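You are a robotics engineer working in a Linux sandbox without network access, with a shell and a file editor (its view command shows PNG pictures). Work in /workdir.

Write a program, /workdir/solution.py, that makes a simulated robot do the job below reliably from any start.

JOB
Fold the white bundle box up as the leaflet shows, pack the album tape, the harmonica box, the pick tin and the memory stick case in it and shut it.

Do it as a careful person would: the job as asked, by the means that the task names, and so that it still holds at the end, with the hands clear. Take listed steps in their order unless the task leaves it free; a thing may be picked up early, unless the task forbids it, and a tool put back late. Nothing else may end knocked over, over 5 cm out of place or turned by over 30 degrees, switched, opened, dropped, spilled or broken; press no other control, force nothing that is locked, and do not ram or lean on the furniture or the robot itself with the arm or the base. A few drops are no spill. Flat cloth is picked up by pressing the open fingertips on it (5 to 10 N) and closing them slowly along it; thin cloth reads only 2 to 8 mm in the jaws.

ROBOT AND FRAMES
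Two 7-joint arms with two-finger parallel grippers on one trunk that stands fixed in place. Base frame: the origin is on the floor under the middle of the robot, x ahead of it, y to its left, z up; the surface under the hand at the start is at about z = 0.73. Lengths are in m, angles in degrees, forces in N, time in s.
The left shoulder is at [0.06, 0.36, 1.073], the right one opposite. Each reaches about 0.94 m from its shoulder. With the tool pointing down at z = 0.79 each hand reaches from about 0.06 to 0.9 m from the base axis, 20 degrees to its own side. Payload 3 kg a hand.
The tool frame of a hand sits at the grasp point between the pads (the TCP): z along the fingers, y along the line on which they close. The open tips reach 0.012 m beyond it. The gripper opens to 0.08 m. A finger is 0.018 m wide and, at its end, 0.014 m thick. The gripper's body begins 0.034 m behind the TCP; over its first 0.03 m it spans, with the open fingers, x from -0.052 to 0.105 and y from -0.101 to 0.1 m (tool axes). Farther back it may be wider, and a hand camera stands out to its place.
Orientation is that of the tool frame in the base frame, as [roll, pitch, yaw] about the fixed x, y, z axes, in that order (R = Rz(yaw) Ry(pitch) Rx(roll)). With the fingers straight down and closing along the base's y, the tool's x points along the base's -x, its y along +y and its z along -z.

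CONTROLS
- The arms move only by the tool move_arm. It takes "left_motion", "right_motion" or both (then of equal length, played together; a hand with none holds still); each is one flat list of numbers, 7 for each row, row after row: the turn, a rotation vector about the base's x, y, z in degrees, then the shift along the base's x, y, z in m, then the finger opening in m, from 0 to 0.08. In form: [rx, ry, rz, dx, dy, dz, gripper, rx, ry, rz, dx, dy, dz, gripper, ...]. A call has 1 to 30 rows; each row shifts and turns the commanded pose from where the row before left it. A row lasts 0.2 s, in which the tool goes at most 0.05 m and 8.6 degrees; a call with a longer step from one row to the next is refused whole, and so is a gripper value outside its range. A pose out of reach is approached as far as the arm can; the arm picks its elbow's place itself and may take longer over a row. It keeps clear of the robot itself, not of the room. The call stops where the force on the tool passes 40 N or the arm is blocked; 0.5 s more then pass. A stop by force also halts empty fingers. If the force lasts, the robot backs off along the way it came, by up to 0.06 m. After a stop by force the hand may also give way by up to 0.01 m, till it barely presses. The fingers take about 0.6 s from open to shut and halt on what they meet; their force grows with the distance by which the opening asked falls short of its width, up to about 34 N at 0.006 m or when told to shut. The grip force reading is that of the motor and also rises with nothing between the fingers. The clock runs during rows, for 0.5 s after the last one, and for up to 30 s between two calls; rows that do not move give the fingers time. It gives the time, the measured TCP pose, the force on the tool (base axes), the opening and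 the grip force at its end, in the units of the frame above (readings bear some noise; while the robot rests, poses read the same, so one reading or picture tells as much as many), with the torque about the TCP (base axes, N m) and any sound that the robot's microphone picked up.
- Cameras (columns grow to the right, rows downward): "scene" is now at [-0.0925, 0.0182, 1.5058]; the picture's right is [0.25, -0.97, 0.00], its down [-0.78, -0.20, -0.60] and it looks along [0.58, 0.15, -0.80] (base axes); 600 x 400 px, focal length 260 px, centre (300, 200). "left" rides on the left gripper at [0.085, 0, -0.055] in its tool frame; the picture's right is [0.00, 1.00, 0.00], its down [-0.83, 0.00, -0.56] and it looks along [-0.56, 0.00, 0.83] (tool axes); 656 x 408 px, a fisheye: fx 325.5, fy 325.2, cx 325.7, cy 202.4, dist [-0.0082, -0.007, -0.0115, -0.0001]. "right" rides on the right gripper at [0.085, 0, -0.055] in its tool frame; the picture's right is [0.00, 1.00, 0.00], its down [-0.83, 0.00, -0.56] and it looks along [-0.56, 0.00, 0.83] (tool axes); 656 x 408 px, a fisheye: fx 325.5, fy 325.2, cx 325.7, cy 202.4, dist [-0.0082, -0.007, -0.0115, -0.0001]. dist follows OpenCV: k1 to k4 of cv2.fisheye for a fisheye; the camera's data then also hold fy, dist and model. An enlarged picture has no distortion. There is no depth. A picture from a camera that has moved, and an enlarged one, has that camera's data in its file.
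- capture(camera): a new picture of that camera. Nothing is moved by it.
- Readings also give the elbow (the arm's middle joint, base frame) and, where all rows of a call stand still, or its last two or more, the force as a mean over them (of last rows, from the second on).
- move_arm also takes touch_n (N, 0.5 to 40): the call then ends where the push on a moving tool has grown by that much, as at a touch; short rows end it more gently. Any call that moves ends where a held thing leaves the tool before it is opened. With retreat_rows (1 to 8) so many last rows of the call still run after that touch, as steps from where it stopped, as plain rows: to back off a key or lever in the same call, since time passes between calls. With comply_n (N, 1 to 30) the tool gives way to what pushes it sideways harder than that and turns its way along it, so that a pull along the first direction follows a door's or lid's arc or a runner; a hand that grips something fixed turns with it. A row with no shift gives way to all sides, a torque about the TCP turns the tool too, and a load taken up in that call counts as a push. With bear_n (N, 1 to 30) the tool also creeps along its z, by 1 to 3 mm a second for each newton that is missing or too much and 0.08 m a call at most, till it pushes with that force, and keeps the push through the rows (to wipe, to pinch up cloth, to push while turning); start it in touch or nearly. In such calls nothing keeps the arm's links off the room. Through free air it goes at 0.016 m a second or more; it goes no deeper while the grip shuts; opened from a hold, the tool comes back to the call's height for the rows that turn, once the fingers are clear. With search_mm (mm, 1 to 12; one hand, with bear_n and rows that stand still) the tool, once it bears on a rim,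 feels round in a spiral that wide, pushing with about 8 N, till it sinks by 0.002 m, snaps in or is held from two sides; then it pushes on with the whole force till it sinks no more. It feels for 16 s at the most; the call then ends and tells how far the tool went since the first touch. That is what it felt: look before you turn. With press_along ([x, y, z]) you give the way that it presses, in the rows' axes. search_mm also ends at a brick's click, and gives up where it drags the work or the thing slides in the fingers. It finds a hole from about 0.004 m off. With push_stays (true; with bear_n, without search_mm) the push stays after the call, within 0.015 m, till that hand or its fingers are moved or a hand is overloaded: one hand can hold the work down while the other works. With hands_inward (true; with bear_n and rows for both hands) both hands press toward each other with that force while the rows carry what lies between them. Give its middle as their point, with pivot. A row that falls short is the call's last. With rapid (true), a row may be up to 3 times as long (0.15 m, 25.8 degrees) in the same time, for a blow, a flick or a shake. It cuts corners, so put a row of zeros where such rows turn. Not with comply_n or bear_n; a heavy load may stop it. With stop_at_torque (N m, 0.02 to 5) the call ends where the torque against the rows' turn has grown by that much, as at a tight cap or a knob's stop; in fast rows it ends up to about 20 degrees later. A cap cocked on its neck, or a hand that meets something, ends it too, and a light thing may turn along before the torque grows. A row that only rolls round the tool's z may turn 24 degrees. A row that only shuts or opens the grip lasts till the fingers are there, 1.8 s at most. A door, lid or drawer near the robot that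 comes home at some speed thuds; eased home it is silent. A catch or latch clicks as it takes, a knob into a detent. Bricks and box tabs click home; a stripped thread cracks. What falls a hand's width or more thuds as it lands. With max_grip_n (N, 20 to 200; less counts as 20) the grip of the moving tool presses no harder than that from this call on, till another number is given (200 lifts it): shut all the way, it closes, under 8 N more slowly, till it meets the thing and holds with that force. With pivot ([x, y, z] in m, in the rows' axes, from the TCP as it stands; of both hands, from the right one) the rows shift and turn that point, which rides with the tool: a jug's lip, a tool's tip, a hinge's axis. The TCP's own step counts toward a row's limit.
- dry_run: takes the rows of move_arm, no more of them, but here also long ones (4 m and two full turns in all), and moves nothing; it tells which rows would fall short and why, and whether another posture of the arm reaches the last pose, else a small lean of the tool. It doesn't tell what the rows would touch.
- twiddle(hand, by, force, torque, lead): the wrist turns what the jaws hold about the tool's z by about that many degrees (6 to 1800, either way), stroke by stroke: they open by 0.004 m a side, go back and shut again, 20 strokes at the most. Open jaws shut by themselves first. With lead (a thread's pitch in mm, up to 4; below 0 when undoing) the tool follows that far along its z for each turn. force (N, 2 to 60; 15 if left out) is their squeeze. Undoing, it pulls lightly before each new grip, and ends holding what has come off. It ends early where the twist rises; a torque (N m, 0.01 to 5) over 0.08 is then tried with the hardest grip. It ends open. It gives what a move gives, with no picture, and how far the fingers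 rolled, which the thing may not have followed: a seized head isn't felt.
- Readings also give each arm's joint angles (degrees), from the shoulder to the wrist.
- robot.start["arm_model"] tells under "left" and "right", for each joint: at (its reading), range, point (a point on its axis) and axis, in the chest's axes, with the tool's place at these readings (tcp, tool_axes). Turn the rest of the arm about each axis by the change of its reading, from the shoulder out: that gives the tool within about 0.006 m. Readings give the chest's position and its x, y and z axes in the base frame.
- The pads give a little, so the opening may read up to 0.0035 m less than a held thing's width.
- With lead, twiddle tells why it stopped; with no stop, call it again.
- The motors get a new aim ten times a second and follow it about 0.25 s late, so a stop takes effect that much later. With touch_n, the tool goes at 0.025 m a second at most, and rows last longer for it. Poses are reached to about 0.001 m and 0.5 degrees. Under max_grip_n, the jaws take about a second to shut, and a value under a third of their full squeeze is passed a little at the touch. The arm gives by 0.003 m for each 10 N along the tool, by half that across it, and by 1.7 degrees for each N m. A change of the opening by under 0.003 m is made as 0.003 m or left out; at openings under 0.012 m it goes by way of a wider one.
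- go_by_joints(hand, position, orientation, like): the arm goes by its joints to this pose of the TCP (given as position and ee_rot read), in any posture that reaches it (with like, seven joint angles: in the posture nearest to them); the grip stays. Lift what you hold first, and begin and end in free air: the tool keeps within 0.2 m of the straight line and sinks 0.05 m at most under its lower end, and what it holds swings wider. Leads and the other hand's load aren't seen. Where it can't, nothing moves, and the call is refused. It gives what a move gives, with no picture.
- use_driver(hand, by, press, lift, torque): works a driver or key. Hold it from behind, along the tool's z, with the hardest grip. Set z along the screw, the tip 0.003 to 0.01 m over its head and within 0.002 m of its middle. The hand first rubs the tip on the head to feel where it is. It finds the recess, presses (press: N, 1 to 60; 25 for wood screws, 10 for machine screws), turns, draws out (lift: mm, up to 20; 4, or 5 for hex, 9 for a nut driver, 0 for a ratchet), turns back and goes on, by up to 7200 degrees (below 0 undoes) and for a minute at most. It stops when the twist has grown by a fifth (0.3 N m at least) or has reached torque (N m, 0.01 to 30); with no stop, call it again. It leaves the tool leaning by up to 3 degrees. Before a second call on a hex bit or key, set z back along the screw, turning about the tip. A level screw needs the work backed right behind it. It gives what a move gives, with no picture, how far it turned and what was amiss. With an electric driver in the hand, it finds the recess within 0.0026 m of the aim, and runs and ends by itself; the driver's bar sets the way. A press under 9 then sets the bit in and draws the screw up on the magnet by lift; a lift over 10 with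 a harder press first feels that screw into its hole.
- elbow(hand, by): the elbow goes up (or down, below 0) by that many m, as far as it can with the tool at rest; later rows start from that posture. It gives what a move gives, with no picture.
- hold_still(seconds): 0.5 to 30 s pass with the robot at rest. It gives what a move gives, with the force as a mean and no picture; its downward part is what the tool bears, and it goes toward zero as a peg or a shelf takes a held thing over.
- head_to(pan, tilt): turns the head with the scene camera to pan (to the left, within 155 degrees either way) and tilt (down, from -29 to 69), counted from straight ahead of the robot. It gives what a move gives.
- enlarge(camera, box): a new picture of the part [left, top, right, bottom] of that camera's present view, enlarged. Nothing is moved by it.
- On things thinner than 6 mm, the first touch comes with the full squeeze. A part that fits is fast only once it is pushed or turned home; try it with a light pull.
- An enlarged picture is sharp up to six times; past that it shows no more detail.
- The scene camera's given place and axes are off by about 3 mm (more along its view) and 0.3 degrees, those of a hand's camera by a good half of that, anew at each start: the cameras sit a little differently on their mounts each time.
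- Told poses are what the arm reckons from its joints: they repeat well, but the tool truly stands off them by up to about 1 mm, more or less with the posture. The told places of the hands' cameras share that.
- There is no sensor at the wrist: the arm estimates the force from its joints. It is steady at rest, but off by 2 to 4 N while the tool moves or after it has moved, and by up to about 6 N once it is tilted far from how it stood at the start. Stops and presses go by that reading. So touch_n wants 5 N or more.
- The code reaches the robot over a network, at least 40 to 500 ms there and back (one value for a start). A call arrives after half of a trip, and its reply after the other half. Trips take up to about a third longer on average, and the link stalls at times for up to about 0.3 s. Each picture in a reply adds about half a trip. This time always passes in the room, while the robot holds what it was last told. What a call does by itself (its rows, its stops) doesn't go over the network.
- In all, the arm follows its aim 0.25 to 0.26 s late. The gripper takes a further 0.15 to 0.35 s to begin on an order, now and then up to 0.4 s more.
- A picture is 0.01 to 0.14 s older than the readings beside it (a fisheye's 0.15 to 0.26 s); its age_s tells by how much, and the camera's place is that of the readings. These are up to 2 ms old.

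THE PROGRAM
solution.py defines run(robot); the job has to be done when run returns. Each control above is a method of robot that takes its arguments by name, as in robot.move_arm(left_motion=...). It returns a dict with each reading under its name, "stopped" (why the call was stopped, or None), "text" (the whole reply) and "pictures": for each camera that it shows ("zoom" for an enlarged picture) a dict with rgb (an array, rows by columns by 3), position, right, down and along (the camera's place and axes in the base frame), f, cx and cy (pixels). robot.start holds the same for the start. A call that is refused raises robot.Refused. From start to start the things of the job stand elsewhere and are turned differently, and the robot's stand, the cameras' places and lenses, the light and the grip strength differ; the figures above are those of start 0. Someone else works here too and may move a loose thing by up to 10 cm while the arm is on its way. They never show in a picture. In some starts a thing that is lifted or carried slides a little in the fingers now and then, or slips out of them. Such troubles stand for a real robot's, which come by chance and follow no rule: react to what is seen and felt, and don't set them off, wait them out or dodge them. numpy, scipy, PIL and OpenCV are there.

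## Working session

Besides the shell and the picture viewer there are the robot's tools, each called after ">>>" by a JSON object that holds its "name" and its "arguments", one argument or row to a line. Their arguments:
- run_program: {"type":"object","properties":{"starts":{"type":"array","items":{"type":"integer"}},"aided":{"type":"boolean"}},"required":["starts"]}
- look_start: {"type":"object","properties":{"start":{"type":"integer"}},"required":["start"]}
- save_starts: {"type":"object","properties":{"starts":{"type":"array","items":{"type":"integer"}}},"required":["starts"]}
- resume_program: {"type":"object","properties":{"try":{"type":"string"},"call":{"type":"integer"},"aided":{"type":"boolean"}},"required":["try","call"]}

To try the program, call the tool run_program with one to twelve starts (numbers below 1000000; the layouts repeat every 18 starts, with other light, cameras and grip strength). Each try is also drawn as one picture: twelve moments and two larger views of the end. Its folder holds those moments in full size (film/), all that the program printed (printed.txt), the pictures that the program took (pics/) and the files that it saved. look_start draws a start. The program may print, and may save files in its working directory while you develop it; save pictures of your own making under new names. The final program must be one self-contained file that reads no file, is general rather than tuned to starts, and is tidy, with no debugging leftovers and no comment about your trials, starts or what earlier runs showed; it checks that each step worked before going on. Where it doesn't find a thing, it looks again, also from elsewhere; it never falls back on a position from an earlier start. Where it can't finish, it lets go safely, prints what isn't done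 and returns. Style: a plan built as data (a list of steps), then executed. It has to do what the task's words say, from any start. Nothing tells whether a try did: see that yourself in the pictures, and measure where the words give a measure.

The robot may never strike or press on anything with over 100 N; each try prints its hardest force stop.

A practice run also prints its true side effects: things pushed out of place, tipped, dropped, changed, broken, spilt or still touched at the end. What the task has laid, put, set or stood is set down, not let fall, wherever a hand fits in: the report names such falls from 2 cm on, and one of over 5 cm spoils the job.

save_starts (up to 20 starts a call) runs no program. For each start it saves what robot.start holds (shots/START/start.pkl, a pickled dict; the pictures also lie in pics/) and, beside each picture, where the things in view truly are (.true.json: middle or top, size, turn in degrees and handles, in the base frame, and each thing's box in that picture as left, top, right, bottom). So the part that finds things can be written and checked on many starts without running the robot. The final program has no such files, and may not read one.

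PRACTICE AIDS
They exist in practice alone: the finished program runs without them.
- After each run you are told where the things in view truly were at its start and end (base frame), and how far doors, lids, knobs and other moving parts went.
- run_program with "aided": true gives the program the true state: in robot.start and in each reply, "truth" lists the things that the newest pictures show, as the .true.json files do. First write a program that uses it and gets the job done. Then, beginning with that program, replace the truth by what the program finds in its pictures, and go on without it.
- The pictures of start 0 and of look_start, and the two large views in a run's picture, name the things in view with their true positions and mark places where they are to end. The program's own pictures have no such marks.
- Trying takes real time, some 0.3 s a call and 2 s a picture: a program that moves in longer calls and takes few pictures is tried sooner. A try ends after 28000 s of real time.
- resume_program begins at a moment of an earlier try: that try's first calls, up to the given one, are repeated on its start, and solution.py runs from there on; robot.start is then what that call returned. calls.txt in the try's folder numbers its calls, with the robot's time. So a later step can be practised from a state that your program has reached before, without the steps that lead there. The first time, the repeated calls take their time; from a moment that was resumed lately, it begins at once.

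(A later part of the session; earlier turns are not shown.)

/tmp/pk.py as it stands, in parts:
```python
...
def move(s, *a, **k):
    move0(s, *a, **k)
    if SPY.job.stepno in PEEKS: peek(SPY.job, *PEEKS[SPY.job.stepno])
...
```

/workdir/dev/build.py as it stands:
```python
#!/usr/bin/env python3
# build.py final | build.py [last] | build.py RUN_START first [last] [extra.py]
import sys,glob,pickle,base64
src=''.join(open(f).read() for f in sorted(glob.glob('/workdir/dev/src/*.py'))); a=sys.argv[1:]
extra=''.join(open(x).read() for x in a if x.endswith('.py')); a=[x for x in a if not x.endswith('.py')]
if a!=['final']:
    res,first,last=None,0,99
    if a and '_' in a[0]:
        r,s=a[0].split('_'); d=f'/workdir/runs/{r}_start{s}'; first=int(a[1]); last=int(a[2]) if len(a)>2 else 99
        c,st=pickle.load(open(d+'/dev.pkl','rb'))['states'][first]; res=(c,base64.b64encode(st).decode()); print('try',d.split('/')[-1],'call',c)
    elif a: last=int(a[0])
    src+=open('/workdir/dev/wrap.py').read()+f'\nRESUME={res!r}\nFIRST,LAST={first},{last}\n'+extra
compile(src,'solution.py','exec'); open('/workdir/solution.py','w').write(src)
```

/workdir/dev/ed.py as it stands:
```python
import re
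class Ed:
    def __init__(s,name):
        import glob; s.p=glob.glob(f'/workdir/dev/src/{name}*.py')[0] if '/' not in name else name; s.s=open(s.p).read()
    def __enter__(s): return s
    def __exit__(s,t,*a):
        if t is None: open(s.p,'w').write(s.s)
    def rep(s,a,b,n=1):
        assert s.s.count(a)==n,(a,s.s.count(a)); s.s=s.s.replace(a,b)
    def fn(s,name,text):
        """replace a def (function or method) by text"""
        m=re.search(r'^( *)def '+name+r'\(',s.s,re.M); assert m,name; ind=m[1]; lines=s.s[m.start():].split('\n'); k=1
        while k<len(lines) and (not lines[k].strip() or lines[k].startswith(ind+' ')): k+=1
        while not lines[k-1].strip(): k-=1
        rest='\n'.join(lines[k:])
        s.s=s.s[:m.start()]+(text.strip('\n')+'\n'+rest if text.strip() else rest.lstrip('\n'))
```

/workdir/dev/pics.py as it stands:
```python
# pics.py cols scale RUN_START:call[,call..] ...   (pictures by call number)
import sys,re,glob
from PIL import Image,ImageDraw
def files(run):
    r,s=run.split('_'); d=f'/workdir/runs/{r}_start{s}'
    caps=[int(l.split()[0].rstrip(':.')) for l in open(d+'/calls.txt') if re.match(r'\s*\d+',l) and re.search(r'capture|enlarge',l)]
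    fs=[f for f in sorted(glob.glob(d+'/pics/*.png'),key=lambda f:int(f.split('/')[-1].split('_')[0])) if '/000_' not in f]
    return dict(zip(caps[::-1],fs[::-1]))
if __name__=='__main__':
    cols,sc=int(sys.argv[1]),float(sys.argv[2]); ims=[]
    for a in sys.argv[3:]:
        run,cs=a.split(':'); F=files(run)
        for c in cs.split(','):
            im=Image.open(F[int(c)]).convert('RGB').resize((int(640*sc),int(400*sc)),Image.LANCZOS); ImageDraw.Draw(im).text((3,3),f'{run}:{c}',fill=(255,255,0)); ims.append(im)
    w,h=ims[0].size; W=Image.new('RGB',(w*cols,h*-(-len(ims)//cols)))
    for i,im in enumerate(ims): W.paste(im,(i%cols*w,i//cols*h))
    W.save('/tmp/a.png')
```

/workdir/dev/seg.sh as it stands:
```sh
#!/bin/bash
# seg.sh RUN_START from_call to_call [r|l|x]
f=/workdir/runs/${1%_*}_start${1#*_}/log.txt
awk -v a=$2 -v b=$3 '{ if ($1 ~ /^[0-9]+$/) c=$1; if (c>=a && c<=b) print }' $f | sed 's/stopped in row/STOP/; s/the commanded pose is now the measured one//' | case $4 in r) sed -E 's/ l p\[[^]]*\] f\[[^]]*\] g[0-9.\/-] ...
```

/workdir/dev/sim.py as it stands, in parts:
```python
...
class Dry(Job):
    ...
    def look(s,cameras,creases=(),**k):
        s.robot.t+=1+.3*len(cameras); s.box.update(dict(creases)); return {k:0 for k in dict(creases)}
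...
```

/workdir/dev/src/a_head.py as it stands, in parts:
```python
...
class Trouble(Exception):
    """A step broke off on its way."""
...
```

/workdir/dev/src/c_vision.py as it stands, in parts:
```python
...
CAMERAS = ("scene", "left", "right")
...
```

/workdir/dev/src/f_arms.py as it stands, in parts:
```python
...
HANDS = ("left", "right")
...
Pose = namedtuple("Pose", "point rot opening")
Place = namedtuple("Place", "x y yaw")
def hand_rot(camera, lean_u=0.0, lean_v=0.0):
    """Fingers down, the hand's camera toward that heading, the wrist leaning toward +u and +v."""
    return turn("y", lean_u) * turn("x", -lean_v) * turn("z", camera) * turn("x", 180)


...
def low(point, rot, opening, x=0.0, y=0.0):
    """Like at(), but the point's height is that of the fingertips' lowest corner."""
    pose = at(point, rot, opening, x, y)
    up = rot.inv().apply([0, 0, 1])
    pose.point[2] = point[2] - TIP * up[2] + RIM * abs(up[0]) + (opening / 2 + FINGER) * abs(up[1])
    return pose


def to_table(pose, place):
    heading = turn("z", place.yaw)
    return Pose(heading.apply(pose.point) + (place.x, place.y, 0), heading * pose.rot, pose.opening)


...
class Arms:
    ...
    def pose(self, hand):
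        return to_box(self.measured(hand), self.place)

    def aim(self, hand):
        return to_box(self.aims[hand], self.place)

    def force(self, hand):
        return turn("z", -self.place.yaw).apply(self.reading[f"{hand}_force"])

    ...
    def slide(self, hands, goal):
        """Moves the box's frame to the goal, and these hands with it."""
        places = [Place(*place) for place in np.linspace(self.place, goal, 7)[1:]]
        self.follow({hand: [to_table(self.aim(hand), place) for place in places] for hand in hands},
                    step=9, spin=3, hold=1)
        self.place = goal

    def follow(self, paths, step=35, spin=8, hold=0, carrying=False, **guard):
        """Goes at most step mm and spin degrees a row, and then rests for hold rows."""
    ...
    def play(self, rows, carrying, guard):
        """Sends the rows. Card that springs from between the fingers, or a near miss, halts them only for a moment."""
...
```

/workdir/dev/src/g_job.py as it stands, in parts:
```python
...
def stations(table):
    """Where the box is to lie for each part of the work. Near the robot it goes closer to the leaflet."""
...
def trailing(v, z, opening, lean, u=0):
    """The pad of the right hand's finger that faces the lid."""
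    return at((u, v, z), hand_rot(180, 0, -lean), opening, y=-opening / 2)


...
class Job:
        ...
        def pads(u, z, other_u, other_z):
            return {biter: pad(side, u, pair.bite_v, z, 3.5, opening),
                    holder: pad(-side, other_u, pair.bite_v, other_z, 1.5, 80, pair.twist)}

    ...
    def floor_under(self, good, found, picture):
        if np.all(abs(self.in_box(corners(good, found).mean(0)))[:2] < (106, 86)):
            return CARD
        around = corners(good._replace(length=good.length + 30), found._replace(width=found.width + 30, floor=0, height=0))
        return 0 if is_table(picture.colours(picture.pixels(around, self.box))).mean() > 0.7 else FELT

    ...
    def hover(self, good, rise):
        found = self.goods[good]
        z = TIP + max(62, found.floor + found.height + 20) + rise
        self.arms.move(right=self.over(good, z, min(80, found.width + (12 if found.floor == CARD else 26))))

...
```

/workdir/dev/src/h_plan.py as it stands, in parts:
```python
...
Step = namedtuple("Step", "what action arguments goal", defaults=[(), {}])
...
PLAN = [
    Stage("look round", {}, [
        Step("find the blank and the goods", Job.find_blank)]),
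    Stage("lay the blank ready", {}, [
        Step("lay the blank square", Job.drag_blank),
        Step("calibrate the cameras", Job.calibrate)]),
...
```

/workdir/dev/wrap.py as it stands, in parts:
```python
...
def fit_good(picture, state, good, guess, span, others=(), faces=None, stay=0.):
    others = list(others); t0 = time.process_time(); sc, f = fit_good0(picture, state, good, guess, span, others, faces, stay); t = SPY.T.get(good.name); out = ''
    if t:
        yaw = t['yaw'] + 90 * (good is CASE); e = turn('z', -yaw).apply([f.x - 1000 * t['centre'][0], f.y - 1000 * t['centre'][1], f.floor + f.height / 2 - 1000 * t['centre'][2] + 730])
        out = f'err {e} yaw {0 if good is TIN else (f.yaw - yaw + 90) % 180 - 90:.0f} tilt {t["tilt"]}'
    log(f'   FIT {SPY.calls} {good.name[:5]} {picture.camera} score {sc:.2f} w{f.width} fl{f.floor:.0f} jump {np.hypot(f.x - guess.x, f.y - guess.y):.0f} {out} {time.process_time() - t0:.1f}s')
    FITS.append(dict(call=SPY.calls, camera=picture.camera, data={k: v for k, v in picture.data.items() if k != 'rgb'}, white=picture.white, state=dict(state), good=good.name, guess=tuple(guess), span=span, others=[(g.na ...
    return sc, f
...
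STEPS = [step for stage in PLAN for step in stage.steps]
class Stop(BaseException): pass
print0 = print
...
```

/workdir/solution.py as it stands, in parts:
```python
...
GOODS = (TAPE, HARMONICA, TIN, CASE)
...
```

```bash
cd /workdir/dev; export OMP_NUM_THREADS=1; cat > /tmp/y.py <<'EOF'

def drag(self):
    arms = self.arms
    def fingers(z): return low((70, 160, z), hand_rot(180, 0, 10), 0), low((-20, -105, z), hand_rot(180), 0)
    arms.move(*fingers(130)); self.look(CAMERAS); A = arms.place; B = self.stations['fold']
    for step, z in ((9, -1.5), (4, -1.5), (9, 0.7), (9, -3.5), (4, -3.5)):
        out = []
        for goal in (B, A) * 3:
            arms.move(*fingers(12)); arms.move(*fingers(z), step=4); f0 = [round(arms.force(h)[2]) for h in HANDS]
            places = [Place(*p) for p in np.linspace(arms.place, goal, 7)[1:]]
            try:
                arms.follow({h: [to_table(arms.aim(h), p) for p in places] for h in HANDS}, step=step, spin=3, hold=1); arms.place = goal; out.append(f'{f0}ok{[round(arms.force(h)[2]) for h in HANDS]}')
            except Trouble as e:
                out.append(f'{f0}{str(e)[11:30]}'); arms.move(*[arms.pose(h)._replace(point=arms.pose(h).point + (0, 0, 100), opening=0) for h in HANDS]); self.look(CAMERAS, afresh=True)
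        print0(step, z, *out); arms.move(*fingers(100)); self.look(CAMERAS, afresh=True)
    raise Stop()
PLAN[1].steps[0] = STEPS[1] = Step('x', drag)
EOF
python3 build.py 1 /tmp/y.py
```

```text
(no output)
```

>>> {"name": "run_program", "arguments": {
  "starts": [19],
  "aided": true
}}

```text
start 19: the program ran to its end; ended at 205 s after 148 calls; force stops 7, the hardest at 40 N; side effects: none; picture: runs/112_start19/film.png
truly, at the start (base frame, m): white bundle box middle [0.453, 0.217, 0.731], turned 16.0 degrees; album tape middle [0.547, -0.146, 0.773], turned -92.0 degrees; white bundle box inside top [0.453, 0.219, 0.733], turned 16.0 degrees; harmonica box middle [0.457, -0.143, 0.751], turned -92.0 degrees; pick tin middle [0.374, -0.091, 0.748], turned -92.0 degrees; memory stick case middle [0.371, -0.186, 0.747], turned -92.0 degrees; white bundle box right side middle [0.58, 0.254, 0.731], turned to 0.0 degrees (shut 90.0, open 0.0); white bundle box back wall middle [0.422, 0.325, 0.731], turned to -0.0 degrees (shut 90.0, open 0.0); bundle goods board middle [0.452, -0.143, 0.742], turned -92.0 degrees; white bundle box right back ear middle [0.549, 0.361, 0.731], turned to 0.0 degrees (shut 90.0, open 0.0); white bundle box front wall middle [0.485, 0.109, 0.731], turned to -0.0 degrees (shut 90.0, open 0.0); white bundle box right front ear middle [0.612, 0.146, 0.731], turned to -0.0 degrees (shut 90.0, open 0.0); white bundle box wall top middle [0.493, 0.082, 0.731], turned to -0.0 degrees (shut 90.0, open 0.0); white bundle box left side middle [0.327, 0.18, 0.731], turned to 0.0 degrees (shut 90.0, open 0.0); white bundle box inner wall middle [0.501, 0.054, 0.731], turned to -0.0 degrees (shut 90.0, open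 0.0); white bundle box left back ear middle [0.295, 0.287, 0.731], turned to 0.0 degrees (shut 90.0, open 0.0)
truly, at the end (base frame, m): white bundle box middle [0.454, 0.223, 0.732], turned 14.0 degrees; album tape middle [0.547, -0.146, 0.773], turned -92.0 degrees; white bundle box inside top [0.454, 0.224, 0.733], turned 14.0 degrees; harmonica box middle [0.457, -0.143, 0.751], turned -92.0 degrees; pick tin middle [0.374, -0.091, 0.748], turned -92.0 degrees; memory stick case middle [0.371, -0.186, 0.747], turned -92.0 degrees; white bundle box front wall middle [0.481, 0.114, 0.732], turned to -0.0 degrees (shut 90.0, open 0.0); white bundle box wall top middle [0.487, 0.085, 0.732], turned to 1.0 degrees (shut 90.0, open 0.0); white bundle box inner wall middle [0.494, 0.058, 0.732], turned to 0.0 degrees (shut 90.0, open 0.0); white bundle box back wall middle [0.428, 0.332, 0.732], turned to -0.0 degrees (shut 90.0, open 0.0); white bundle box lid middle [0.402, 0.436, 0.731], turned to 0.0 degrees (shut 90.0, open 0.0); white bundle box right back ear middle [0.556, 0.362, 0.732], turned to 0.0 degrees (shut 90.0, open 0.0); white bundle box right lid wing middle [0.52, 0.468, 0.732], turned to 0.5 degrees (shut 90.0, open 0.0); white bundle box left front ear middle [0.352, 0.082, 0.732], turned to 0.1 degrees (shut 90.0, open 0.0); white bundle box right front ear middle [0.609, 0.144, 0.732], turned to 0.2 degrees (shut 90.0, open 0.0); white bundle box left side middle [0.326, 0.191, 0.732], turned to 0.2 degrees (shut 90.0, open 0.0)
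truly, parts that move: white bundle box right side turns from 90 (shut) to 0 (open) degrees: 0 at the start, 0 to 0.1 on the way, 0.1 at the end; white bundle box back wall turns from 90 (shut) to 0 (open) degrees: -0 at the start, -0.1 to -0 on the way, -0 at the end; white bundle box right back ear turns from 90 (shut) to 0 (open) degrees: 0 at the start, 0 to 0.1 on the way, 0 at the end; white bundle box front wall turns from 90 (shut) to 0 (open) degrees: -0 at the start, -0.1 to -0 on the way, -0 at the end; white bundle box right front ear turns from 90 (shut) to 0 (open) degrees: -0 at the start, -0 to 0.2 on the way, 0.2 at the end; white bundle box wall top turns from 90 (shut) to 0 (open) degrees: -0 at the start, -0 to 1.1 on the way, 1 at the end; white bundle box left side turns from 90 (shut) to 0 (open) degrees: 0 at the start, 0 to 0.2 on the way, 0.2 at the end; white bundle box inner wall turns from 90 (shut) to 0 (open) degrees: -0 at the start, -0 to -0 on the way, 0 at the end
9 -1.5 [10, 11]row 3 (left hand):  [17, 12]ok[16, 12] [17, 13]row 7 (left hand):  [14, 11]row 3 (right hand): [13, 11]ok[12, 11] [13, 13]ok[11, 14]
4 -1.5 [15, 13]ok[13, 10] [12, 13]ok[12, 14] [13, 12]ok[13, 9] [14, 14]ok[13, 14] [14, 11]ok[15, 10] [14, 13]ok[12, 15]
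9 0.7 [10, 10]ok[10, 5] [10, 11]row 4 (right hand): [8, 6]ok[7, 7] [7, 8]ok[8, 10] [9, 6]ok[10, 8] [8, 6]ok[8, 9]
9 -3.5 [18, 14]ok[19, 12] [17, 17]row 5 (right hand): [19, 16]ok[18, 12] [18, 18]row 3 (right hand): [16, 15]ok[18, 12] [19, 15]row 4 (right hand):
4 -3.5 [20, 16]ok[18, 14] [19, 16]ok[19, 17] [21, 15]ok[20, 13] [21, 17]ok[17, 15] [18, 17]ok[22, 13] [22, 18]ok[16, 17]
END ns=0 fs=0 nfe=0 ffe=0 nbe=0 fbe=0 front=-0 top=1 inner=0 back=-0 lid=0 fw=0
```

```bash
cd /workdir/dev; export OMP_NUM_THREADS=1; ./seg.sh 110_20 298 360 r 150 | grep -v "^ @" | grep -v " go_b " | grep "FIT\|!!\|HELD\|STOP\|==" | head -40; echo; ./seg.sh 110_30 330 400 r 150 | grep -v "^ @" | grep "FIT\|!!\|HELD\|STOP\|==" | head -40;  ./seg.sh 110_19 284 300 r 150 | grep "FIT\|!!\|HELD\|STOP\|==" 
```

```text
 FIT 299 album right score 1.52 w17 fl9 jump 2 err [-1. -0.2 0.5] yaw 0 tilt 90 0.9s
 FIT 301 album right score 0.88 w17 fl9 jump 15 err [14.3 -0.8 0.5] yaw -2 tilt 90 0.7s
 FIT 303 album right score 1.17 w17 fl9 jump 1 err [-0.8 -1.1 0.5] yaw -1 tilt 90 1.1s
 FIT 305 album right score 0.87 w17 fl9 jump 14 err [13.2 0.1 0.5] yaw -1 tilt 90 0.8s
 FIT 307 album right score 0.81 w69 fl9 jump 18 err [-0.5 16.1 -25.5] yaw -1 tilt 90 1.2s
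 FIT 309 album scene score 1.16 w17 fl9 jump 3 err [-1.3 -4.3 0.5] yaw 0 tilt 90 1.1s
 FIT 311 album right score 0.82 w17 fl9 jump 20 err [18.1 0.8 0.5] yaw -7 tilt 90 0.7s
 !! pack the album tape: the album tape is not seen
== 30 pack the album tape (call 318)
 FIT 320 album right score 1.06 w17 fl9 jump 2 err [0. 0. 0.5] yaw -1 tilt 90 0.7s
 FIT 322 album right score 1.55 w17 fl9 jump 1 err [-1. -0.2 0.5] yaw 1 tilt 90 0.7s
 325 move t557.7 r p[57.9 -262.3 133. ] f[-0.2 0.4 -0.6] g9.9/0 STOP 4 (right hand): the held thing left the tool; 
 !! pack the album tape: STOP 4 (right hand): the held thing left the tool; 
 327 move t561.5 r p[59.6 -262.1 90.2] f[-0.7 -0.4 1.1] g9.9/0 STOP 11 (right hand): the force on the tool changed by as much as was asked; the comman
== 30 pack the album tape (call 335)
 FIT 337 album right score 1.16 w17 fl9 jump 2 err [0. 0. 0.5] yaw 0 tilt 90 0.6s
 FIT 339 album right score 1.57 w17 fl9 jump 0 err [0. 0. 0.5] yaw 0 tilt 90 0.7s
 HELD slid -2 true [-1.2 0.4 34.6] 89
 FIT 352 album right score 1.34 w69 fl3 jump 12 err [-0. -0.4 0.5] yaw -1 tilt 0 0.5s
== 31 pack the harmonica box (call 352)
 FIT 354 harmo right score 1.91 w34 fl9 jump 1 err [-1. -0.2 0. ] yaw 0 tilt 0 0.7s
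 FIT 356 harmo right score 2.17 w34 fl9 jump 1 err [-1.1 0.8 0. ] yaw 0 tilt 0 0.7s
 HELD slid 0 true [0.6 0.2 11.9] 0

 FIT 331 harmo right score 1.79 w34 fl3 jump 1 err [-0.3 0.5 0. ] yaw 0 tilt 0 0.6s
== 32 pack the pick tin (call 331)
 FIT 333 pick right score 1.76 w50 fl9 jump 1 err [0. 0. 0.] yaw 0 tilt 0 0.1s
 FIT 335 pick right score 1.82 w50 fl9 jump 2 err [2.1 0.8 0. ] yaw 0 tilt 0 0.1s
 338 move t636.7 r p[41. -187.5 92.1] f[-0.4 1.1 -0.6] g42.2/0 STOP 4 (right hand): the held thing left the tool; 
 !! pack the pick tin: STOP 4 (right hand): the held thing left the tool; 
 340 move t641.0 r p[41.9 -188.4 38.9] f[0.3 1.4 1.3] g42.2/0 STOP 13 (right hand): the force on the tool changed by as much as was asked; the command
== 32 pack the pick tin (call 348)
 FIT 350 pick right score 1.74 w50 fl9 jump 19 err [-1. 0.2 0. ] yaw 0 tilt 0 0.1s
 FIT 352 pick right score 1.90 w50 fl9 jump 2 err [1.2 0.8 0. ] yaw 0 tilt 0 0.1s
 358 move t669.8 r p[50. 45.9 46.5] f[1.2 1.1 1.1] g48.3/21 STOP 12 (right hand): the force on the tool changed by as much as was asked; the commanded
 FIT 361 pick right score 0.90 w50 fl3 jump 12 err [-8. -1.3 -14. ] yaw 0 tilt 43 0.1s
 FIT 363 pick right score 0.88 w50 fl3 jump 3 err [-5.4 -0.2 -14. ] yaw 0 tilt 43 0.1s
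 FIT 366 pick right score 0.91 w50 fl3 jump 5 err [-10.4 3.1 -14. ] yaw 0 tilt 43 0.1s
 FIT 368 pick right score 0.78 w50 fl3 jump 3 err [-9.4 0.5 -14. ] yaw 0 tilt 43 0.1s
 FIT 371 pick right score 0.92 w50 fl3 jump 1 err [-9.5 2.7 -14. ] yaw 0 tilt 43 0.1s
 FIT 373 pick right score 0.84 w50 fl3 jump 3 err [-8.5 0.1 -14. ] yaw 0 tilt 43 0.0s
 FIT 376 pick right score 0.91 w50 fl3 jump 6 err [-15.7 1.1 -14. ] yaw 0 tilt 43 0.1s
 FIT 378 pick right score 0.73 w50 fl3 jump 3 err [-13.1 2.1 -14. ] yaw 0 tilt 43 0.1s
 FIT 381 pick right score 0.95 w50 fl3 jump 11 err [-4.5 1.6 -14. ] yaw 0 tilt 43 0.1s
 !! pack the pick tin: the pick tin is not seen clearly
== 32 pack the pick tin (call 389)
 FIT 391 pick right score 0.90 w50 fl3 jump 1 err [-5.5 2. -14. ] yaw 0 tilt 43 0.1s
== 33 pack the memory stick case (call 391)
 FIT 393 memor right score 1.66 w38 fl9 jump 2 err [0.1 1. 0.5] yaw -1 tilt 0 0.3s
 FIT 395 memor right score 1.80 w38 fl9 jump 2 err [2.1 0.8 0.5] yaw -1 tilt 0 0.3s
 HELD slid -1 true [-0.4 -1.2 7.2] 0
 288 move t565.6 r p[-37.9 -102.8 95.6] f[-2.3 -1.6 0.4] g23.7/0 STOP 6 (right hand): the held thing left the tool; 
 @ ['pack:1206', 'set_down:1170', 'carry_over:1147', 'move:598'] STOP 6 (right hand): the held thing left the tool; 
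 !! pack the harmonica box: STOP 6 (right hand): the held thing left the tool; 
== 31 pack the harmonica box (call 298)
 FIT 300 harmo right score 1.84 w34 fl9 jump 78 err [0. 0. 0.] yaw 0 tilt 0 0.7s
```

```bash
cd /workdir/dev; export OMP_NUM_THREADS=1; python3 pics.py 3 0.8 110_20:299,301,305,311,320,322; head -30 gt.py
```

```text
import sys; exec(open('/workdir/dev/gcol.py').read().split("if __name__")[0])
def tf(T,g):
    t=T[g.name]; return Found(1000*t['centre'][0],1000*t['centre'][1],t['yaw']+90*(g is CASE),9,*g.faces[0])
def err(f,t,g):
    e=turn('z',-t.yaw).apply([f.x-t.x,f.y-t.y,0]); return f'{e[0]:.0f},{e[1]:.0f},{0 if g is TIN else (f.yaw-t.yaw+90)%180-90:.0f}'+('!' if f.width!=t.width else '')
if __name__=='__main__':
  for i in range(18):
    s=pickle.load(open(f'/workdir/shots/{i}/start.pkl','rb')); T=truth(i); out=f'{i:2}'; t0=time.time()
    for c in('scene','right'):
        p=Picture(c,s['pictures'][c]); oth=[]; out+=' |'
        for g in GOODS:
            t=tf(T,g); px=p.pixels(corners(g,t),{})
            if (px<0).any(): out+=' '*16; continue
            sc,f=fit_good(p,{},g,Found(500,-130,0,9,0,0) if c=='scene' else t._replace(x=t.x+50,y=t.y-40,yaw=0),330 if c=='scene' else 130,oth); oth.append((g,f))
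            out+=f' {sc:.2f} {err(f,t,g):10}'
    print(out,f'{time.time()-t0:.1f}s')
```

View /tmp/a.png

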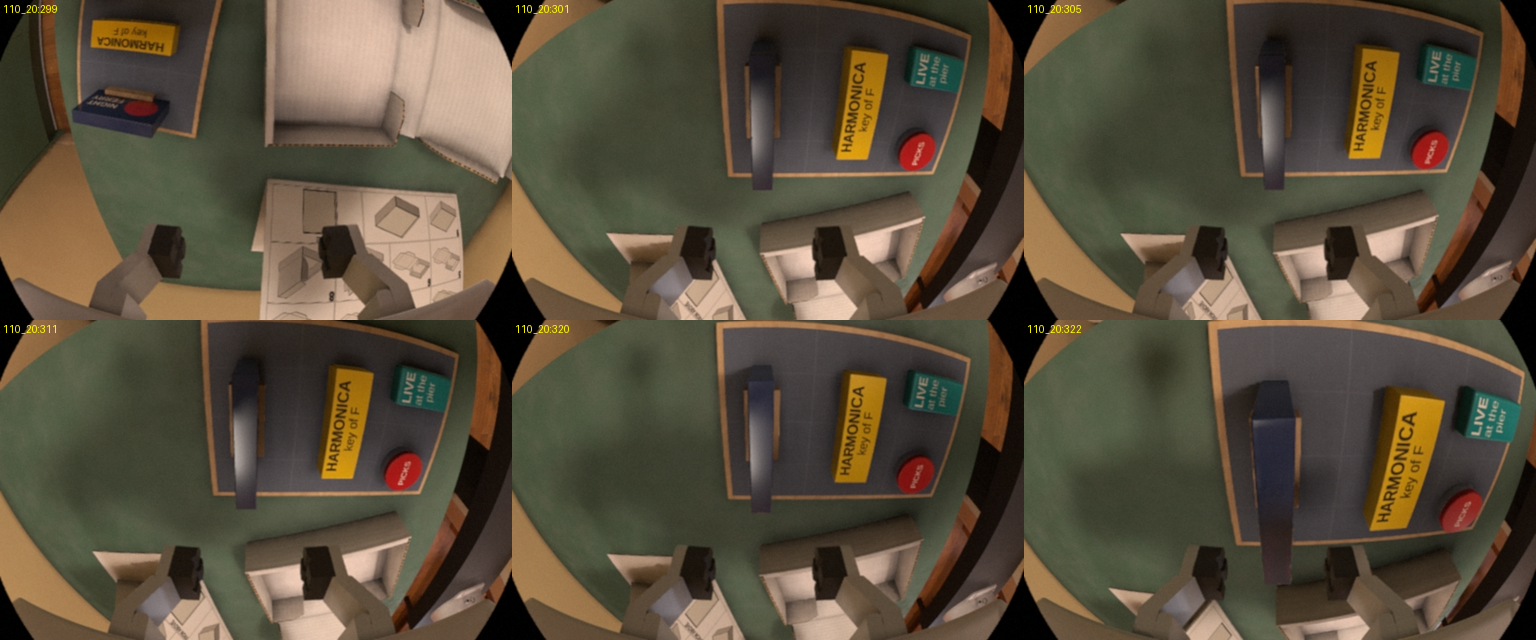

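```bash
cd /workdir/dev; export OMP_NUM_THREADS=1; for r in 110_start19 110_start20 110_start23 110_start25 110_start30 109_start0 109_start2 109_start4 109_start10; do echo $r $(sed -n '/== 17/,/== 18/p' /workdir/runs/$r/log.txt | grep -c " move ") $(sed -n '/== 17/,/== 18/p' /workdir/runs/$r/log.txt | grep -o "heard.*" | cut -c1-30); done; sed -n '/== 16/,/== 18/p' /workdir/runs/110_start20/log.txt | sed -E 's/ l p\[[^]]*\] f\[([^]]*)\] g[0-9.\/-]+/ L[\1]/' | sed -E 's/\[ +/[/g; s/ +/ /g; s/ move t[0-9.]+//' | cut -c1-110 | awk 'NR<26 || (NR>60)' | head -62
```

```text
110_start19 12 heard: click, click
110_start20 74 heard: click, click
110_start23 20 heard: click, click
110_start25 12 heard: click, click
110_start30 48 heard: click, click
109_start0 10 heard: click, click
109_start2 29 heard: click, click
109_start4 12 heard: click, click
109_start10 12 heard: click, click
== 16 fold the front wall over (call 127)
 128 L[-1.1 4.1 17. ] r p[-0.7 -195.2 63.2] f[0.2 0.1 -0.4] g0.0/20 
 129 L[-0.9 4.1 18.1] r p[-0.4 -120.4 78.7] f[0.2 -4.4 1.4] g19.7/0 
 130 L[-0.6 3.9 17.2] r p[0.4 -75. 61.5] f[-0.6 -4.7 5. ] g41.5/0 
 131 L[-1.2 3.8 17.4] r p[0.4 -74.8 25. ] f[0. 2. 6.2] g28.1/2 
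== 17 lock its tabs (call 131)
 132 L[-0.6 4.1 17.4] r p[0.4 -75.1 24.8] f[-0.9 -5.6 7. ] g26.7/14 
 133 L[-1.2 4.6 18.2] r p[0.4 -77.2 25.6] f[-0.7 -5.4 3.6] g23.5/9 
 134 L[-0.7 4.1 17.5] r p[0.6 -79.1 26.7] f[0.1 -2.2 3.2] g22.3/14 
 135 L[-0.8 4.1 17.7] r p[0.4 -80.6 27.4] f[2.2 0.1 3.5] g22.0/13 
 136 L[-0.8 4. 17.5] r p[0.5 -78.9 27. ] f[-0.7 -3.3 6.1] g22.0/16 
 137 L[-0.1 3.9 17. ] r p[0.5 -77.7 26.9] f[-1.3 -4.3 7.5] g22.3/16 
 138 L[-0.4 4.1 17. ] r p[0.6 -77.3 26.7] f[-2.6 -6.4 10.2] g22.6/17 
 139 L[-1. 3.4 17.4] r p[-0.4 -76.2 21.2] f[-1.5 1.8 3.3] g25.8/5 
 140 L[0.2 3.5 17. ] r p[-0.4 -76.2 21.2] f[-2.5 -2.6 7.7] g25.8/5 
 141 L[-0.6 3.7 17.6] r p[0.1 -75.9 23. ] f[-3.3 -2.9 3.3] g25.2/14 
 142 L[-0.7 3.9 17.6] r p[-0.1 -77.9 23.3] f[-1.9 -4.5 -1.2] g22.6/9 
 143 L[-0.9 4.1 17.9] r p[-0.2 -79.7 24.9] f[0.8 -4.1 -1.4] g21.2/13 
 144 L[-0.9 4.4 17.9] r p[-0.2 -81.2 25. ] f[0.4 -5.1 -1.5] g20.6/14 
 145 L[-1. 4.2 17.6] r p[-0.3 -79.7 24.8] f[0.1 -6.3 0.9] g20.3/13 
 146 L[-0.3 4.1 17.8] r p[-0.1 -78.8 25. ] f[-2. -5.6 3. ] g20.6/14 
 147 L[-0.7 4.3 17.4] r p[-0.1 -78.4 24.9] f[0. -7.1 4.8] g20.9/15 
 148 L[-0.5 3.8 17.6] r p[-0.7 -77.6 21.7] f[-1.4 -0.7 2.9] g23.2/3 
 149 L[-0.4 3.9 17.5] r p[-0.2 -77.3 21. ] f[-1.5 -3.9 6.1] g23.5/4 
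 150 L[-0.6 4.1 17.5] r p[-0. -77.1 23.6] f[-0.7 -6. 2.8] g22.3/15 
 186 L[-0.6 3. 18.3] r p[0.1 -79.6 22.5] f[-3.3 -4.8 1.1] g18.0/15 
 187 L[-0.5 3. 17.6] r p[-0.1 -81.9 22.6] f[-1.4 -4.1 -0.5] g14.8/8 
 188 L[-1.1 3.4 17.7] r p[-0.6 -83.4 23.3] f[-0.8 -2. -3.5] g13.6/15 
 189 L[-0.9 3.1 17.7] r p[-0.4 -84.4 23.6] f[0. 0. -3.2] g13.9/15 
 190 L[-0.7 3.1 17.7] r p[-0.4 -84.1 23.6] f[-1.7 -4. -1.8] g11.6/12 
 191 L[-0.3 2.9 17.3] r p[-0.5 -83.8 22.7] f[-1.9 -3.8 -0.4] g10.4/14 
 192 L[-0.5 3.6 17.6] r p[-0.4 -83.6 22.9] f[-2.9 -4.2 1.1] g10.4/14 
 193 L[-0.3 2.1 17.6] r p[-0.6 -81.8 21.7] f[-0.6 2.3 1.9] g15.1/9 
 194 L[-0.3 2.4 17.4] r p[-0.2 -81.5 21.6] f[-2.6 -4.1 8.2] g16.2/0 
 !! lock its tabs: the tabs do not click home
 195 L[-0.1 2.6 17.4] r p[-0.2 -81.3 22.5] f[-4.5 -5. 2.1] g15.4/14 
 196 L[-0.8 3.1 17.5] r p[0.1 -83.2 22.6] f[-1.8 -5. -0.2] g12.5/9 
 197 L[-0.9 3.1 17.6] r p[-0.4 -84.1 23.1] f[0. 0. -1.4] g12.2/14 
 198 L[-0.7 2.6 17.6] r p[-0.6 -84.9 23.3] f[-0.1 1. -2.1] g13.0/16 
 199 L[-0.8 3. 17.8] r p[-0.5 -84.5 23. ] f[-2. -5.2 -1.3] g11.0/11 
 200 L[-1.1 3.1 17.4] r p[-0.4 -84.4 22.3] f[-2.1 -3.1 0.6] g9.6/14 heard: click, click
 201 L[-0.8 3.2 18.3] r p[0. -83.5 20.8] f[-0.5 -1.5 1.2] g11.9/0 
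 202 L[0.6 3.2 16.6] r p[0.3 -82. 19.7] f[-9.6 -8.6 30.4] g13.3/5 
 203 L[-0.5 3.3 17.2] r p[-0.6 -82.8 100.7] f[0.3 -0.5 0.4] g29.6/0 
 204 L[-1. -0.2 -1.4] r p[-0.2 -82.7 100.3] f[0.3 -0.8 0.7] g29.6/0 
 205 L[-0.8 -0.8 -0.2] r p[-106.1 -24.6 127.8] f[0.8 -2.9 0.2] g29.6/0 
 LOOK n308 d0.3 3s 208 err 1.0 -0.3 yaw 0.9/1 front=90~1/89 top=88~15/89 inner=95~15/90
== 18 bring the lid within reach (call 208)
```

```bash
cd /workdir/dev; f() { echo $1; sed -n '/== 15/,/== 16/p' /workdir/runs/$1/log.txt | grep LOOK | cut -c1-80; sed -n '/== 16/,/== 18/p' /workdir/runs/$1/log.txt | grep " move " | sed -E 's/ l p\[[^]]*\] f\[([^]]*)\] g[0-9.\/-]+//' | sed -E 's/\[ +/[/g; s/ +/ /g; s/ move t[0-9.]+ r//' | cut -c1-90 | sed -n "4,${2}p"; }; f 110_start25 13; f 110_start30 15;  sed -n '/== 15/,/== 16/p' /workdir/runs/110_start20/log.txt | grep LOOK | cut -c1-80; for r in 110_start19 110_start23 109_start0 109_start2 109_start4 109_start10; do f $r 6; done
```

```text
110_start25
   LOOK n154 d0.5 4s 127 err 0.1 0.3 yaw -0.9/-1 (nbe 84/91) front=31~1/30 top=1
 131 p[-1. -74.7 25.2] f[0.8 3.3 5.5] g27.7/4 
 132 p[-1.1 -75.7 25.3] f[-1.7 -6.6 9.1] g25.0/16 
 133 p[-1.1 -78.5 26.3] f[-1.2 -6.6 8.6] g20.9/11 
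 134 p[-1.3 -81.3 26.9] f[0. -3. 6.1] g17.3/14 
 135 p[-1. -82.8 27. ] f[1.8 0.5 4.8] g15.8/23 
 136 p[-1. -82.3 26.9] f[0.2 -1.2 7.2] g14.2/20 
 137 p[-1. -83.4 26.2] f[-1.2 -5.3 8.1] g10.3/11 
 138 p[-1. -83.9 26. ] f[-0.6 -1.9 6.9] g9.2/26 
 139 p[-1.6 -83.9 21.4] f[-0. 0.8 0.7] g11.2/0 
 140 p[-1.2 -82.2 19.6] f[-6.4 -9. 28. ] g12.1/4 heard: click, click
110_start30
   LOOK n153 d0.5 3s 134 err -0.2 0.4 yaw 2.4/3 (nbe 83/88) front=26~1/25 top=2~
 138 p[-0.3 -75.3 22.8] f[0.8 5.2 1.4] g28.6/5 
 139 p[-0.1 -76.1 23.1] f[-3.7 -4.5 4.1] g26.5/12 
 140 p[0.2 -77.8 24. ] f[-2.7 -2.3 2.6] g23.8/10 
 141 p[0.3 -80. 24.8] f[-2.9 0. 0.7] g22.8/13 
 142 p[0.1 -81.5 25.5] f[0.2 2.6 -0.1] g22.4/12 
 143 p[0.4 -79.8 26.7] f[-4.7 -1.5 4.9] g22.1/12 
 144 p[0.6 -78.8 26.9] f[-3.2 -1.9 7.1] g22.4/12 
 145 p[0.7 -78.5 26.8] f[-4.8 -3.3 7.9] g22.8/18 
 146 p[0.8 -77.6 21.9] f[-0.6 1.9 4.3] g25.2/2 
 147 p[1.2 -77.5 21.2] f[-1.8 -1. 6. ] g25.2/2 
 148 p[1.6 -77.1 23.4] f[-1.6 -2.2 2.6] g25.2/13 
 149 p[1.4 -78.5 23. ] f[1.2 -2.5 0.8] g23.1/10 
   LOOK n215 d0.4 3s 127 err -0.3 0.5 yaw 0.5/1 (nbe 84/88) front=29~1/29 top=2~
110_start19
   LOOK n184 d0.4 3s 156 err -1.2 0.5 yaw 2.3/3 (nbe 86/91) front=29~1/29 top=2~
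 160 p[0.3 -75.3 24.3] f[0.1 1.9 4.3] g27.8/3 
 161 p[0.3 -76. 24.5] f[-4.3 -6.7 5.5] g25.2/14 
 162 p[0.3 -78.8 25.5] f[-2.3 -3.1 2.7] g21.3/8 
110_start23
   LOOK n167 d0.5 3s 127 err 1.7 0.4 yaw 1.2/1 (nfe 89/93) (nbe 84/89) front=29~
 131 p[0.4 -74.7 25.3] f[0.8 1.1 7.9] g27.5/4 
 132 p[0.4 -75.3 25.2] f[0.8 -4.8 9.3] g25.8/16 
 133 p[0.3 -77.6 25.5] f[-1.4 -4. 7.1] g22.6/13 
109_start0
   LOOK n186 d0.5 3s 134 err 0.2 0.1 yaw 1.9/2 (nbe 84/88) front=28~1/28 top=3~8
 138 p[-0.1 -74.9 28.2] f[-0.2 -2.3 -0.2] g25.9/6 stopped in row 15 (right hand): the held
 139 p[0.4 -74.8 28.1] f[-3.3 -2.3 7.3] g26.2/7 
 140 p[0.7 -76.1 28.5] f[-5.9 -10.4 8.6] g22.7/14 
109_start2
   LOOK n201 d0.4 3s 127 err 0.3 0.3 yaw 1.5/2 (nbe 83/88) front=28~1/28 top=4~8
 131 p[-1.2 -75.5 25.5] f[1. 2. 6.4] g27.7/3 
 132 p[-1.1 -76.1 25.7] f[-2.1 -5.9 6.7] g25.5/16 
 133 p[-1. -78.3 26.3] f[-0.5 -2.4 5.9] g22.4/13 
109_start4
   LOOK n145 d0.5 3s 150 err -0.5 1.0 yaw 2.4/3 front=29~1/29 top=3~8/5 inner=13
 154 p[1.2 -75. 24.5] f[2.2 3.9 5.3] g27.8/5 
 155 p[1.2 -76.3 24.7] f[-2.7 -4.6 8.5] g24.9/14 
 156 p[1.2 -78.7 25.3] f[0.2 -2.3 5.9] g21.2/11 
109_start10
   LOOK n184 d0.5 3s 127 err -2.5 -0.7 yaw 2.2/3 (nbe 85/91) front=30~1/28 top=2
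 131 p[-1. -76.9 22.8] f[-0.3 1.2 2.9] g27.2/1 
 132 p[-0.6 -77.1 22.4] f[-0. -3.6 1.9] g23.2/10 
 133 p[-0.9 -79.3 24. ] f[2.8 -0.4 0.6] g17.6/4 stopped in row 5 (right hand): the held th
```

```bash
cd /workdir/dev; export OMP_NUM_THREADS=1; cat > /tmp/e1.py <<'EOF'
import sys; sys.path.insert(0,'/workdir/dev')
from ed import Ed
with Ed('f_') as e:
    e.rep('''    def slide(self, hands, goal):''','''    def slide(self, hands, goal, step):''')
    e.rep('step=9, spin=3, hold=1)','step=step, spin=3, hold=1)')
    e.rep('''            self.play(rows + [last] * hold, carrying, guard)''','''            self.play(rows + [last] * hold, carrying, step < 10 and not guard, guard)''')
    e.rep('''    def play(self, rows, carrying, guard):
        """Sends the rows. Card that springs from between the fingers, or a near miss, halts them only for a moment."""
        halts = 0
''','''    def play(self, rows, carrying, slow, guard):
        """Sends the rows.

        They go on after a near miss, after card has sprung from the fingers, and after one jolt in slow work.
        """
        halts = jolts = 0
''')
    e.rep('''                harmless, rows = "left the tool" in stop and not carrying, rows[row:]
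''','''                jolts += "left the tool" not in stop
                harmless, rows = not carrying and jolts <= slow, rows[row:]
''')
with Ed('g_') as e:
    e.rep('''            self.arms.move(*fingers(-1.5), step=4)
            self.arms.slide(HANDS, self.stations["fold"])''','''            self.arms.move(*fingers(-1), step=4)
            self.arms.slide(HANDS, self.stations["fold"], 3.5)''')
    e.rep('self.arms.slide(["right"], self.stations[station])','self.arms.slide(["right"], self.stations[station], 9)')
    e.rep('''        arms.move(**pads(edge - 2.5, pair.width / 3, other_u - 5, -8), step=4)
        arms.move(**pads(edge + 13, 12, edge + 13, 8), step=4)''','''        arms.move(**pads(edge - 2.5, pair.width / 3, other_u - 5, -4), step=3)
        arms.move(**pads(edge + 1, pair.width / 3, other_u, 0), step=3)
        arms.move(**pads(edge + 13, 12, edge + 13, 8), step=4)''')
    e.fn('see_good','''
    def see_good(self, good, camera="right", span=130, stay=0.0, least=0.9):
        """Looks for a thing within span of where it was last seen, and tells whether it is there."""
        time.sleep(0.3)
        picture, found = self.picture(camera, self.white[camera]), self.goods[good]
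        others = [(other, self.goods[other]) for other in GOODS[:GOODS.index(good)]]
        for _ in range(2):
            score, found = fit_good(picture, self.box, good, found, span, others, stay=stay)
            floor = self.floor_under(good, found, picture)
            if score < 0.8 or floor == found.floor:
                break
            found, span = found._replace(floor=floor), 30
        if score >= least:
            self.goods[good] = found
        return score >= least
''')
    e.fn('find_good','''
    def find_good(self, good):
        """Looks down on a thing. If it is not where it was, it is sought from high over the box and the board."""
        for least in (1.1, 0.85):
            for rise in (70, 20):
                self.hover(good, rise)
                if self.see_good(good, least=least):
                    return
            for camera, u, v in (("right", 40, -100), ("right", 0, -300), ("right", -150, -250), ("scene", -100, -420)):
                self.arms.move(right=Pose(np.array([u, v, 250]), hand_rot(180), 60))
                if self.see_good(good, camera, 330, least=least):
                    return
        raise Trouble(f"the {good.name} is not seen")
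''')
    e.fn('come_over','''
    def come_over(self, good):
        """Brings the open hand close over a thing, and makes sure that the thing is still there."""
        for _ in range(5):
            before = self.goods[good]
            self.hover(good, 0)
            if not self.see_good(good, stay=0.3):
                self.find_good(good)
            elif np.hypot(*np.subtract(self.goods[good], before)[:2]) < 6:
                return
        raise Trouble(f"the {good.name} is not seen clearly")
''')
    e.rep('''        if self.grip:
            (good, grip), self.grip = self.grip, None
            found, pose = self.goods[good], arms.aim("right")
''','''        held, self.grip = self.grip, None
        if held and arms.pose("right").opening > self.goods[held[0]].width - 4:
            (good, grip), pose = held, arms.aim("right")
            found = self.goods[good]
''')
with Ed('e_') as e:
    e.rep('(355, 14), 58, 46, 205)','(355, 14), 61, 46, 205)')
EOF
python3 /tmp/e1.py; cat > /tmp/y.py <<'EOF'

def lock_tabs(self):
        def squeeze(lean, by=6.0, z=12):
            opening = arms.pose("right").opening
            arms.move(right=trailing(-88.5, z, opening, lean)._replace(opening=opening - by), step=2, spin=2.5, hold=2)
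            out.append(f'{lean}:{arms.pose("right").opening:.0f}/{arms.reading["right_finger_force"]:.0f}')
        arms, before = self.arms, self.arms.clicks; out = []
        for lean in LEANS * 4:
            squeeze(lean, BY)
            if lean == 0 or arms.clicks > before:
                squeeze(0, -1.5, 10)
                squeeze(0, -1, -4 if arms.pose("right").opening < 13 else 8)
                if arms.clicks > before:
                    break
        print0(len(out), *out); raise Stop()
PLAN[3].steps[-1] = STEPS[17] = Step('x', lock_tabs)
LEANS, BY = (-3, 5, 12, 20, 12, 5, 0), 6
EOF
python3 build.py 110_20 17 17 /tmp/y.py
```

```text
try 110_start20 call 131
```

>>> {"name": "resume_program", "arguments": {
  "try": "110_start20",
  "call": 131,
  "aided": true
}}

```text
start 20: the program ran to its end; ended at 289 s after 39 calls; force stops 0; side effects: bundle is still touched; bundle front is still touched; bundle back is still touched; bundle roll is still touched; bundle right back ear is still touched; bundle left back ear is still touched; picture: runs/113_start20/film.png
truly, at the start (base frame, m): white bundle box middle [0.523, 0.122, 0.731], turned -2.0 degrees; album tape middle [0.591, -0.292, 0.773], turned -99.0 degrees; white bundle box inside top [0.523, 0.124, 0.733], turned -2.0 degrees; harmonica box middle [0.502, -0.277, 0.751], turned -99.0 degrees; pick tin middle [0.426, -0.214, 0.748], turned -99.0 degrees; memory stick case middle [0.411, -0.308, 0.747], turned -99.0 degrees; box leaflet middle [0.817, 0.106, 0.863], turned -93.0 degrees; white bundle box right front ear middle [0.651, 0.004, 0.731], turned to -0.0 degrees (shut 90.0, open 0.0); white bundle box right side middle [0.655, 0.117, 0.731], turned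 to 0.0 degrees (shut 90.0, open 0.0); white bundle box front wall middle [0.519, 0.01, 0.731], turned to -0.0 degrees (shut 90.0, open 0.0); white bundle box wall top middle [0.518, -0.019, 0.731], turned to -0.0 degrees (shut 90.0, open 0.0); white bundle box inner wall middle [0.517, -0.048, 0.731], turned to -0.0 degrees (shut 90.0, open 0.0); white bundle box right back ear middle [0.659, 0.229, 0.731], turned to 0.0 degrees (shut 90.0, open 0.0); bundle goods board middle [0.497, -0.276, 0.742], turned -99.0 degrees; white bundle box back wall middle [0.528, 0.234, 0.731], turned to -0.0 degrees (shut 90.0, open 0.0); white bundle box left front ear middle [0.387, 0.014, 0.731], turned to -0.0 degrees (shut 90.0, open 0.0)
truly, at the end (base frame, m): white bundle box middle [0.483, 0.085, 0.731], turned 1.0 degrees; album tape middle [0.591, -0.292, 0.773], turned -99.0 degrees; white bundle box inside top [0.483, 0.087, 0.733], turned 1.0 degrees; harmonica box middle [0.502, -0.277, 0.751], turned -99.0 degrees; pick tin middle [0.426, -0.214, 0.748], turned -99.0 degrees; memory stick case middle [0.411, -0.308, 0.747], turned -99.0 degrees; white bundle box inner wall middle [0.484, 0.006, 0.757], turned to 90.6 degrees (shut 90.0, open 0.0); white bundle box front wall middle [0.484, -0.001, 0.757], turned to 90.5 degrees (shut 90.0, open 0.0); white bundle box wall top middle [0.484, 0.003, 0.783], turned to 88.6 degrees (shut 90.0, open 0.0); white bundle box back wall middle [0.481, 0.198, 0.731], turned to 0.1 degrees (shut 90.0, open 0.0); white bundle box left back ear middle [0.404, 0.169, 0.757], turned to 88.4 degrees (shut 90.0, open 0.0); white bundle box right back ear middle [0.56, 0.171, 0.757], turned to 87.9 degrees (shut 90.0, open 0.0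); white bundle box left side middle [0.376, 0.084, 0.757], turned to 90.3 degrees (shut 90.0, open 0.0); white bundle box right side middle [0.589, 0.087, 0.757], turned to 90.4 degrees (shut 90.0, open 0.0); white bundle box lid middle [0.48, 0.305, 0.732], turned to -0.1 degrees (shut 90.0, open 0.0); white bundle box left lid wing middle [0.358, 0.307, 0.732], turned to 0.9 degrees (shut 90.0, open 0.0)
truly, parts that move: white bundle box right front ear turns from 90 (shut) to 0 (open) degrees: -0 at the start, -5 to 172 on the way, 90 at the end; white bundle box right side turns from 90 (shut) to 0 (open) degrees: 0 at the start, 0 to 138 on the way, 90.4 at the end; white bundle box front wall turns from 90 (shut) to 0 (open) degrees: -0 at the start, -0.1 to 91.1 on the way, 90.5 at the end; white bundle box wall top turns from 90 (shut) to 0 (open) degrees: -0 at the start, -0 to 97.9 on the way, 88.6 at the end; white bundle box inner wall turns from 90 (shut) to 0 (open) degrees: -0 at the start, -0 to 109.1 on the way, 90.6 at the end; white bundle box right back ear turns from 90 (shut) to 0 (open) degrees: 0 at the start, -5.2 to 163.5 on the way, 87.9 at the end; white bundle box back wall turns from 90 (shut) to 0 (open) degrees: -0 at the start, -0 to 1.1 on the way, 0.1 at the end; white bundle box left front ear turns from 90 (shut) to 0 (open) degrees: -0 at the start, -13.8 to 172 on the way, 90 at the end
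36 -3:27/14 5:23/8 12:22/14 20:22/14 12:22/13 5:22/14 0:23/16 0:26/4 0:26/4 -3:26/14 5:23/10 12:21/14 20:22/17 12:20/12 5:20/15 0:20/16 0:23/4 0:23/4 -3:22/15 5:19/10 12:17/14 20:19/22 12:16/10 5:15/14 0:16/15 0:19/5 0:19/6 -3:17/14 5:15/10 12:15/16 20:16/16 12:14/9 5:11/9 0:9/12 0:11/0 0:13/4
END ns=90 fs=90 nfe=90 ffe=90 nbe=88 fbe=88 front=90 top=89 inner=91 back=0 lid=-0 nw=1
```

```bash
cd /workdir/dev; export OMP_NUM_THREADS=1; sed -i 's/^LEANS, BY = .*/LEANS, BY = (-3, 5, 12, 20, 12, 5, 0), 10/' /tmp/y.py; python3 build.py 110_20 17 17 /tmp/y.py
```

```text
try 110_start20 call 131
```

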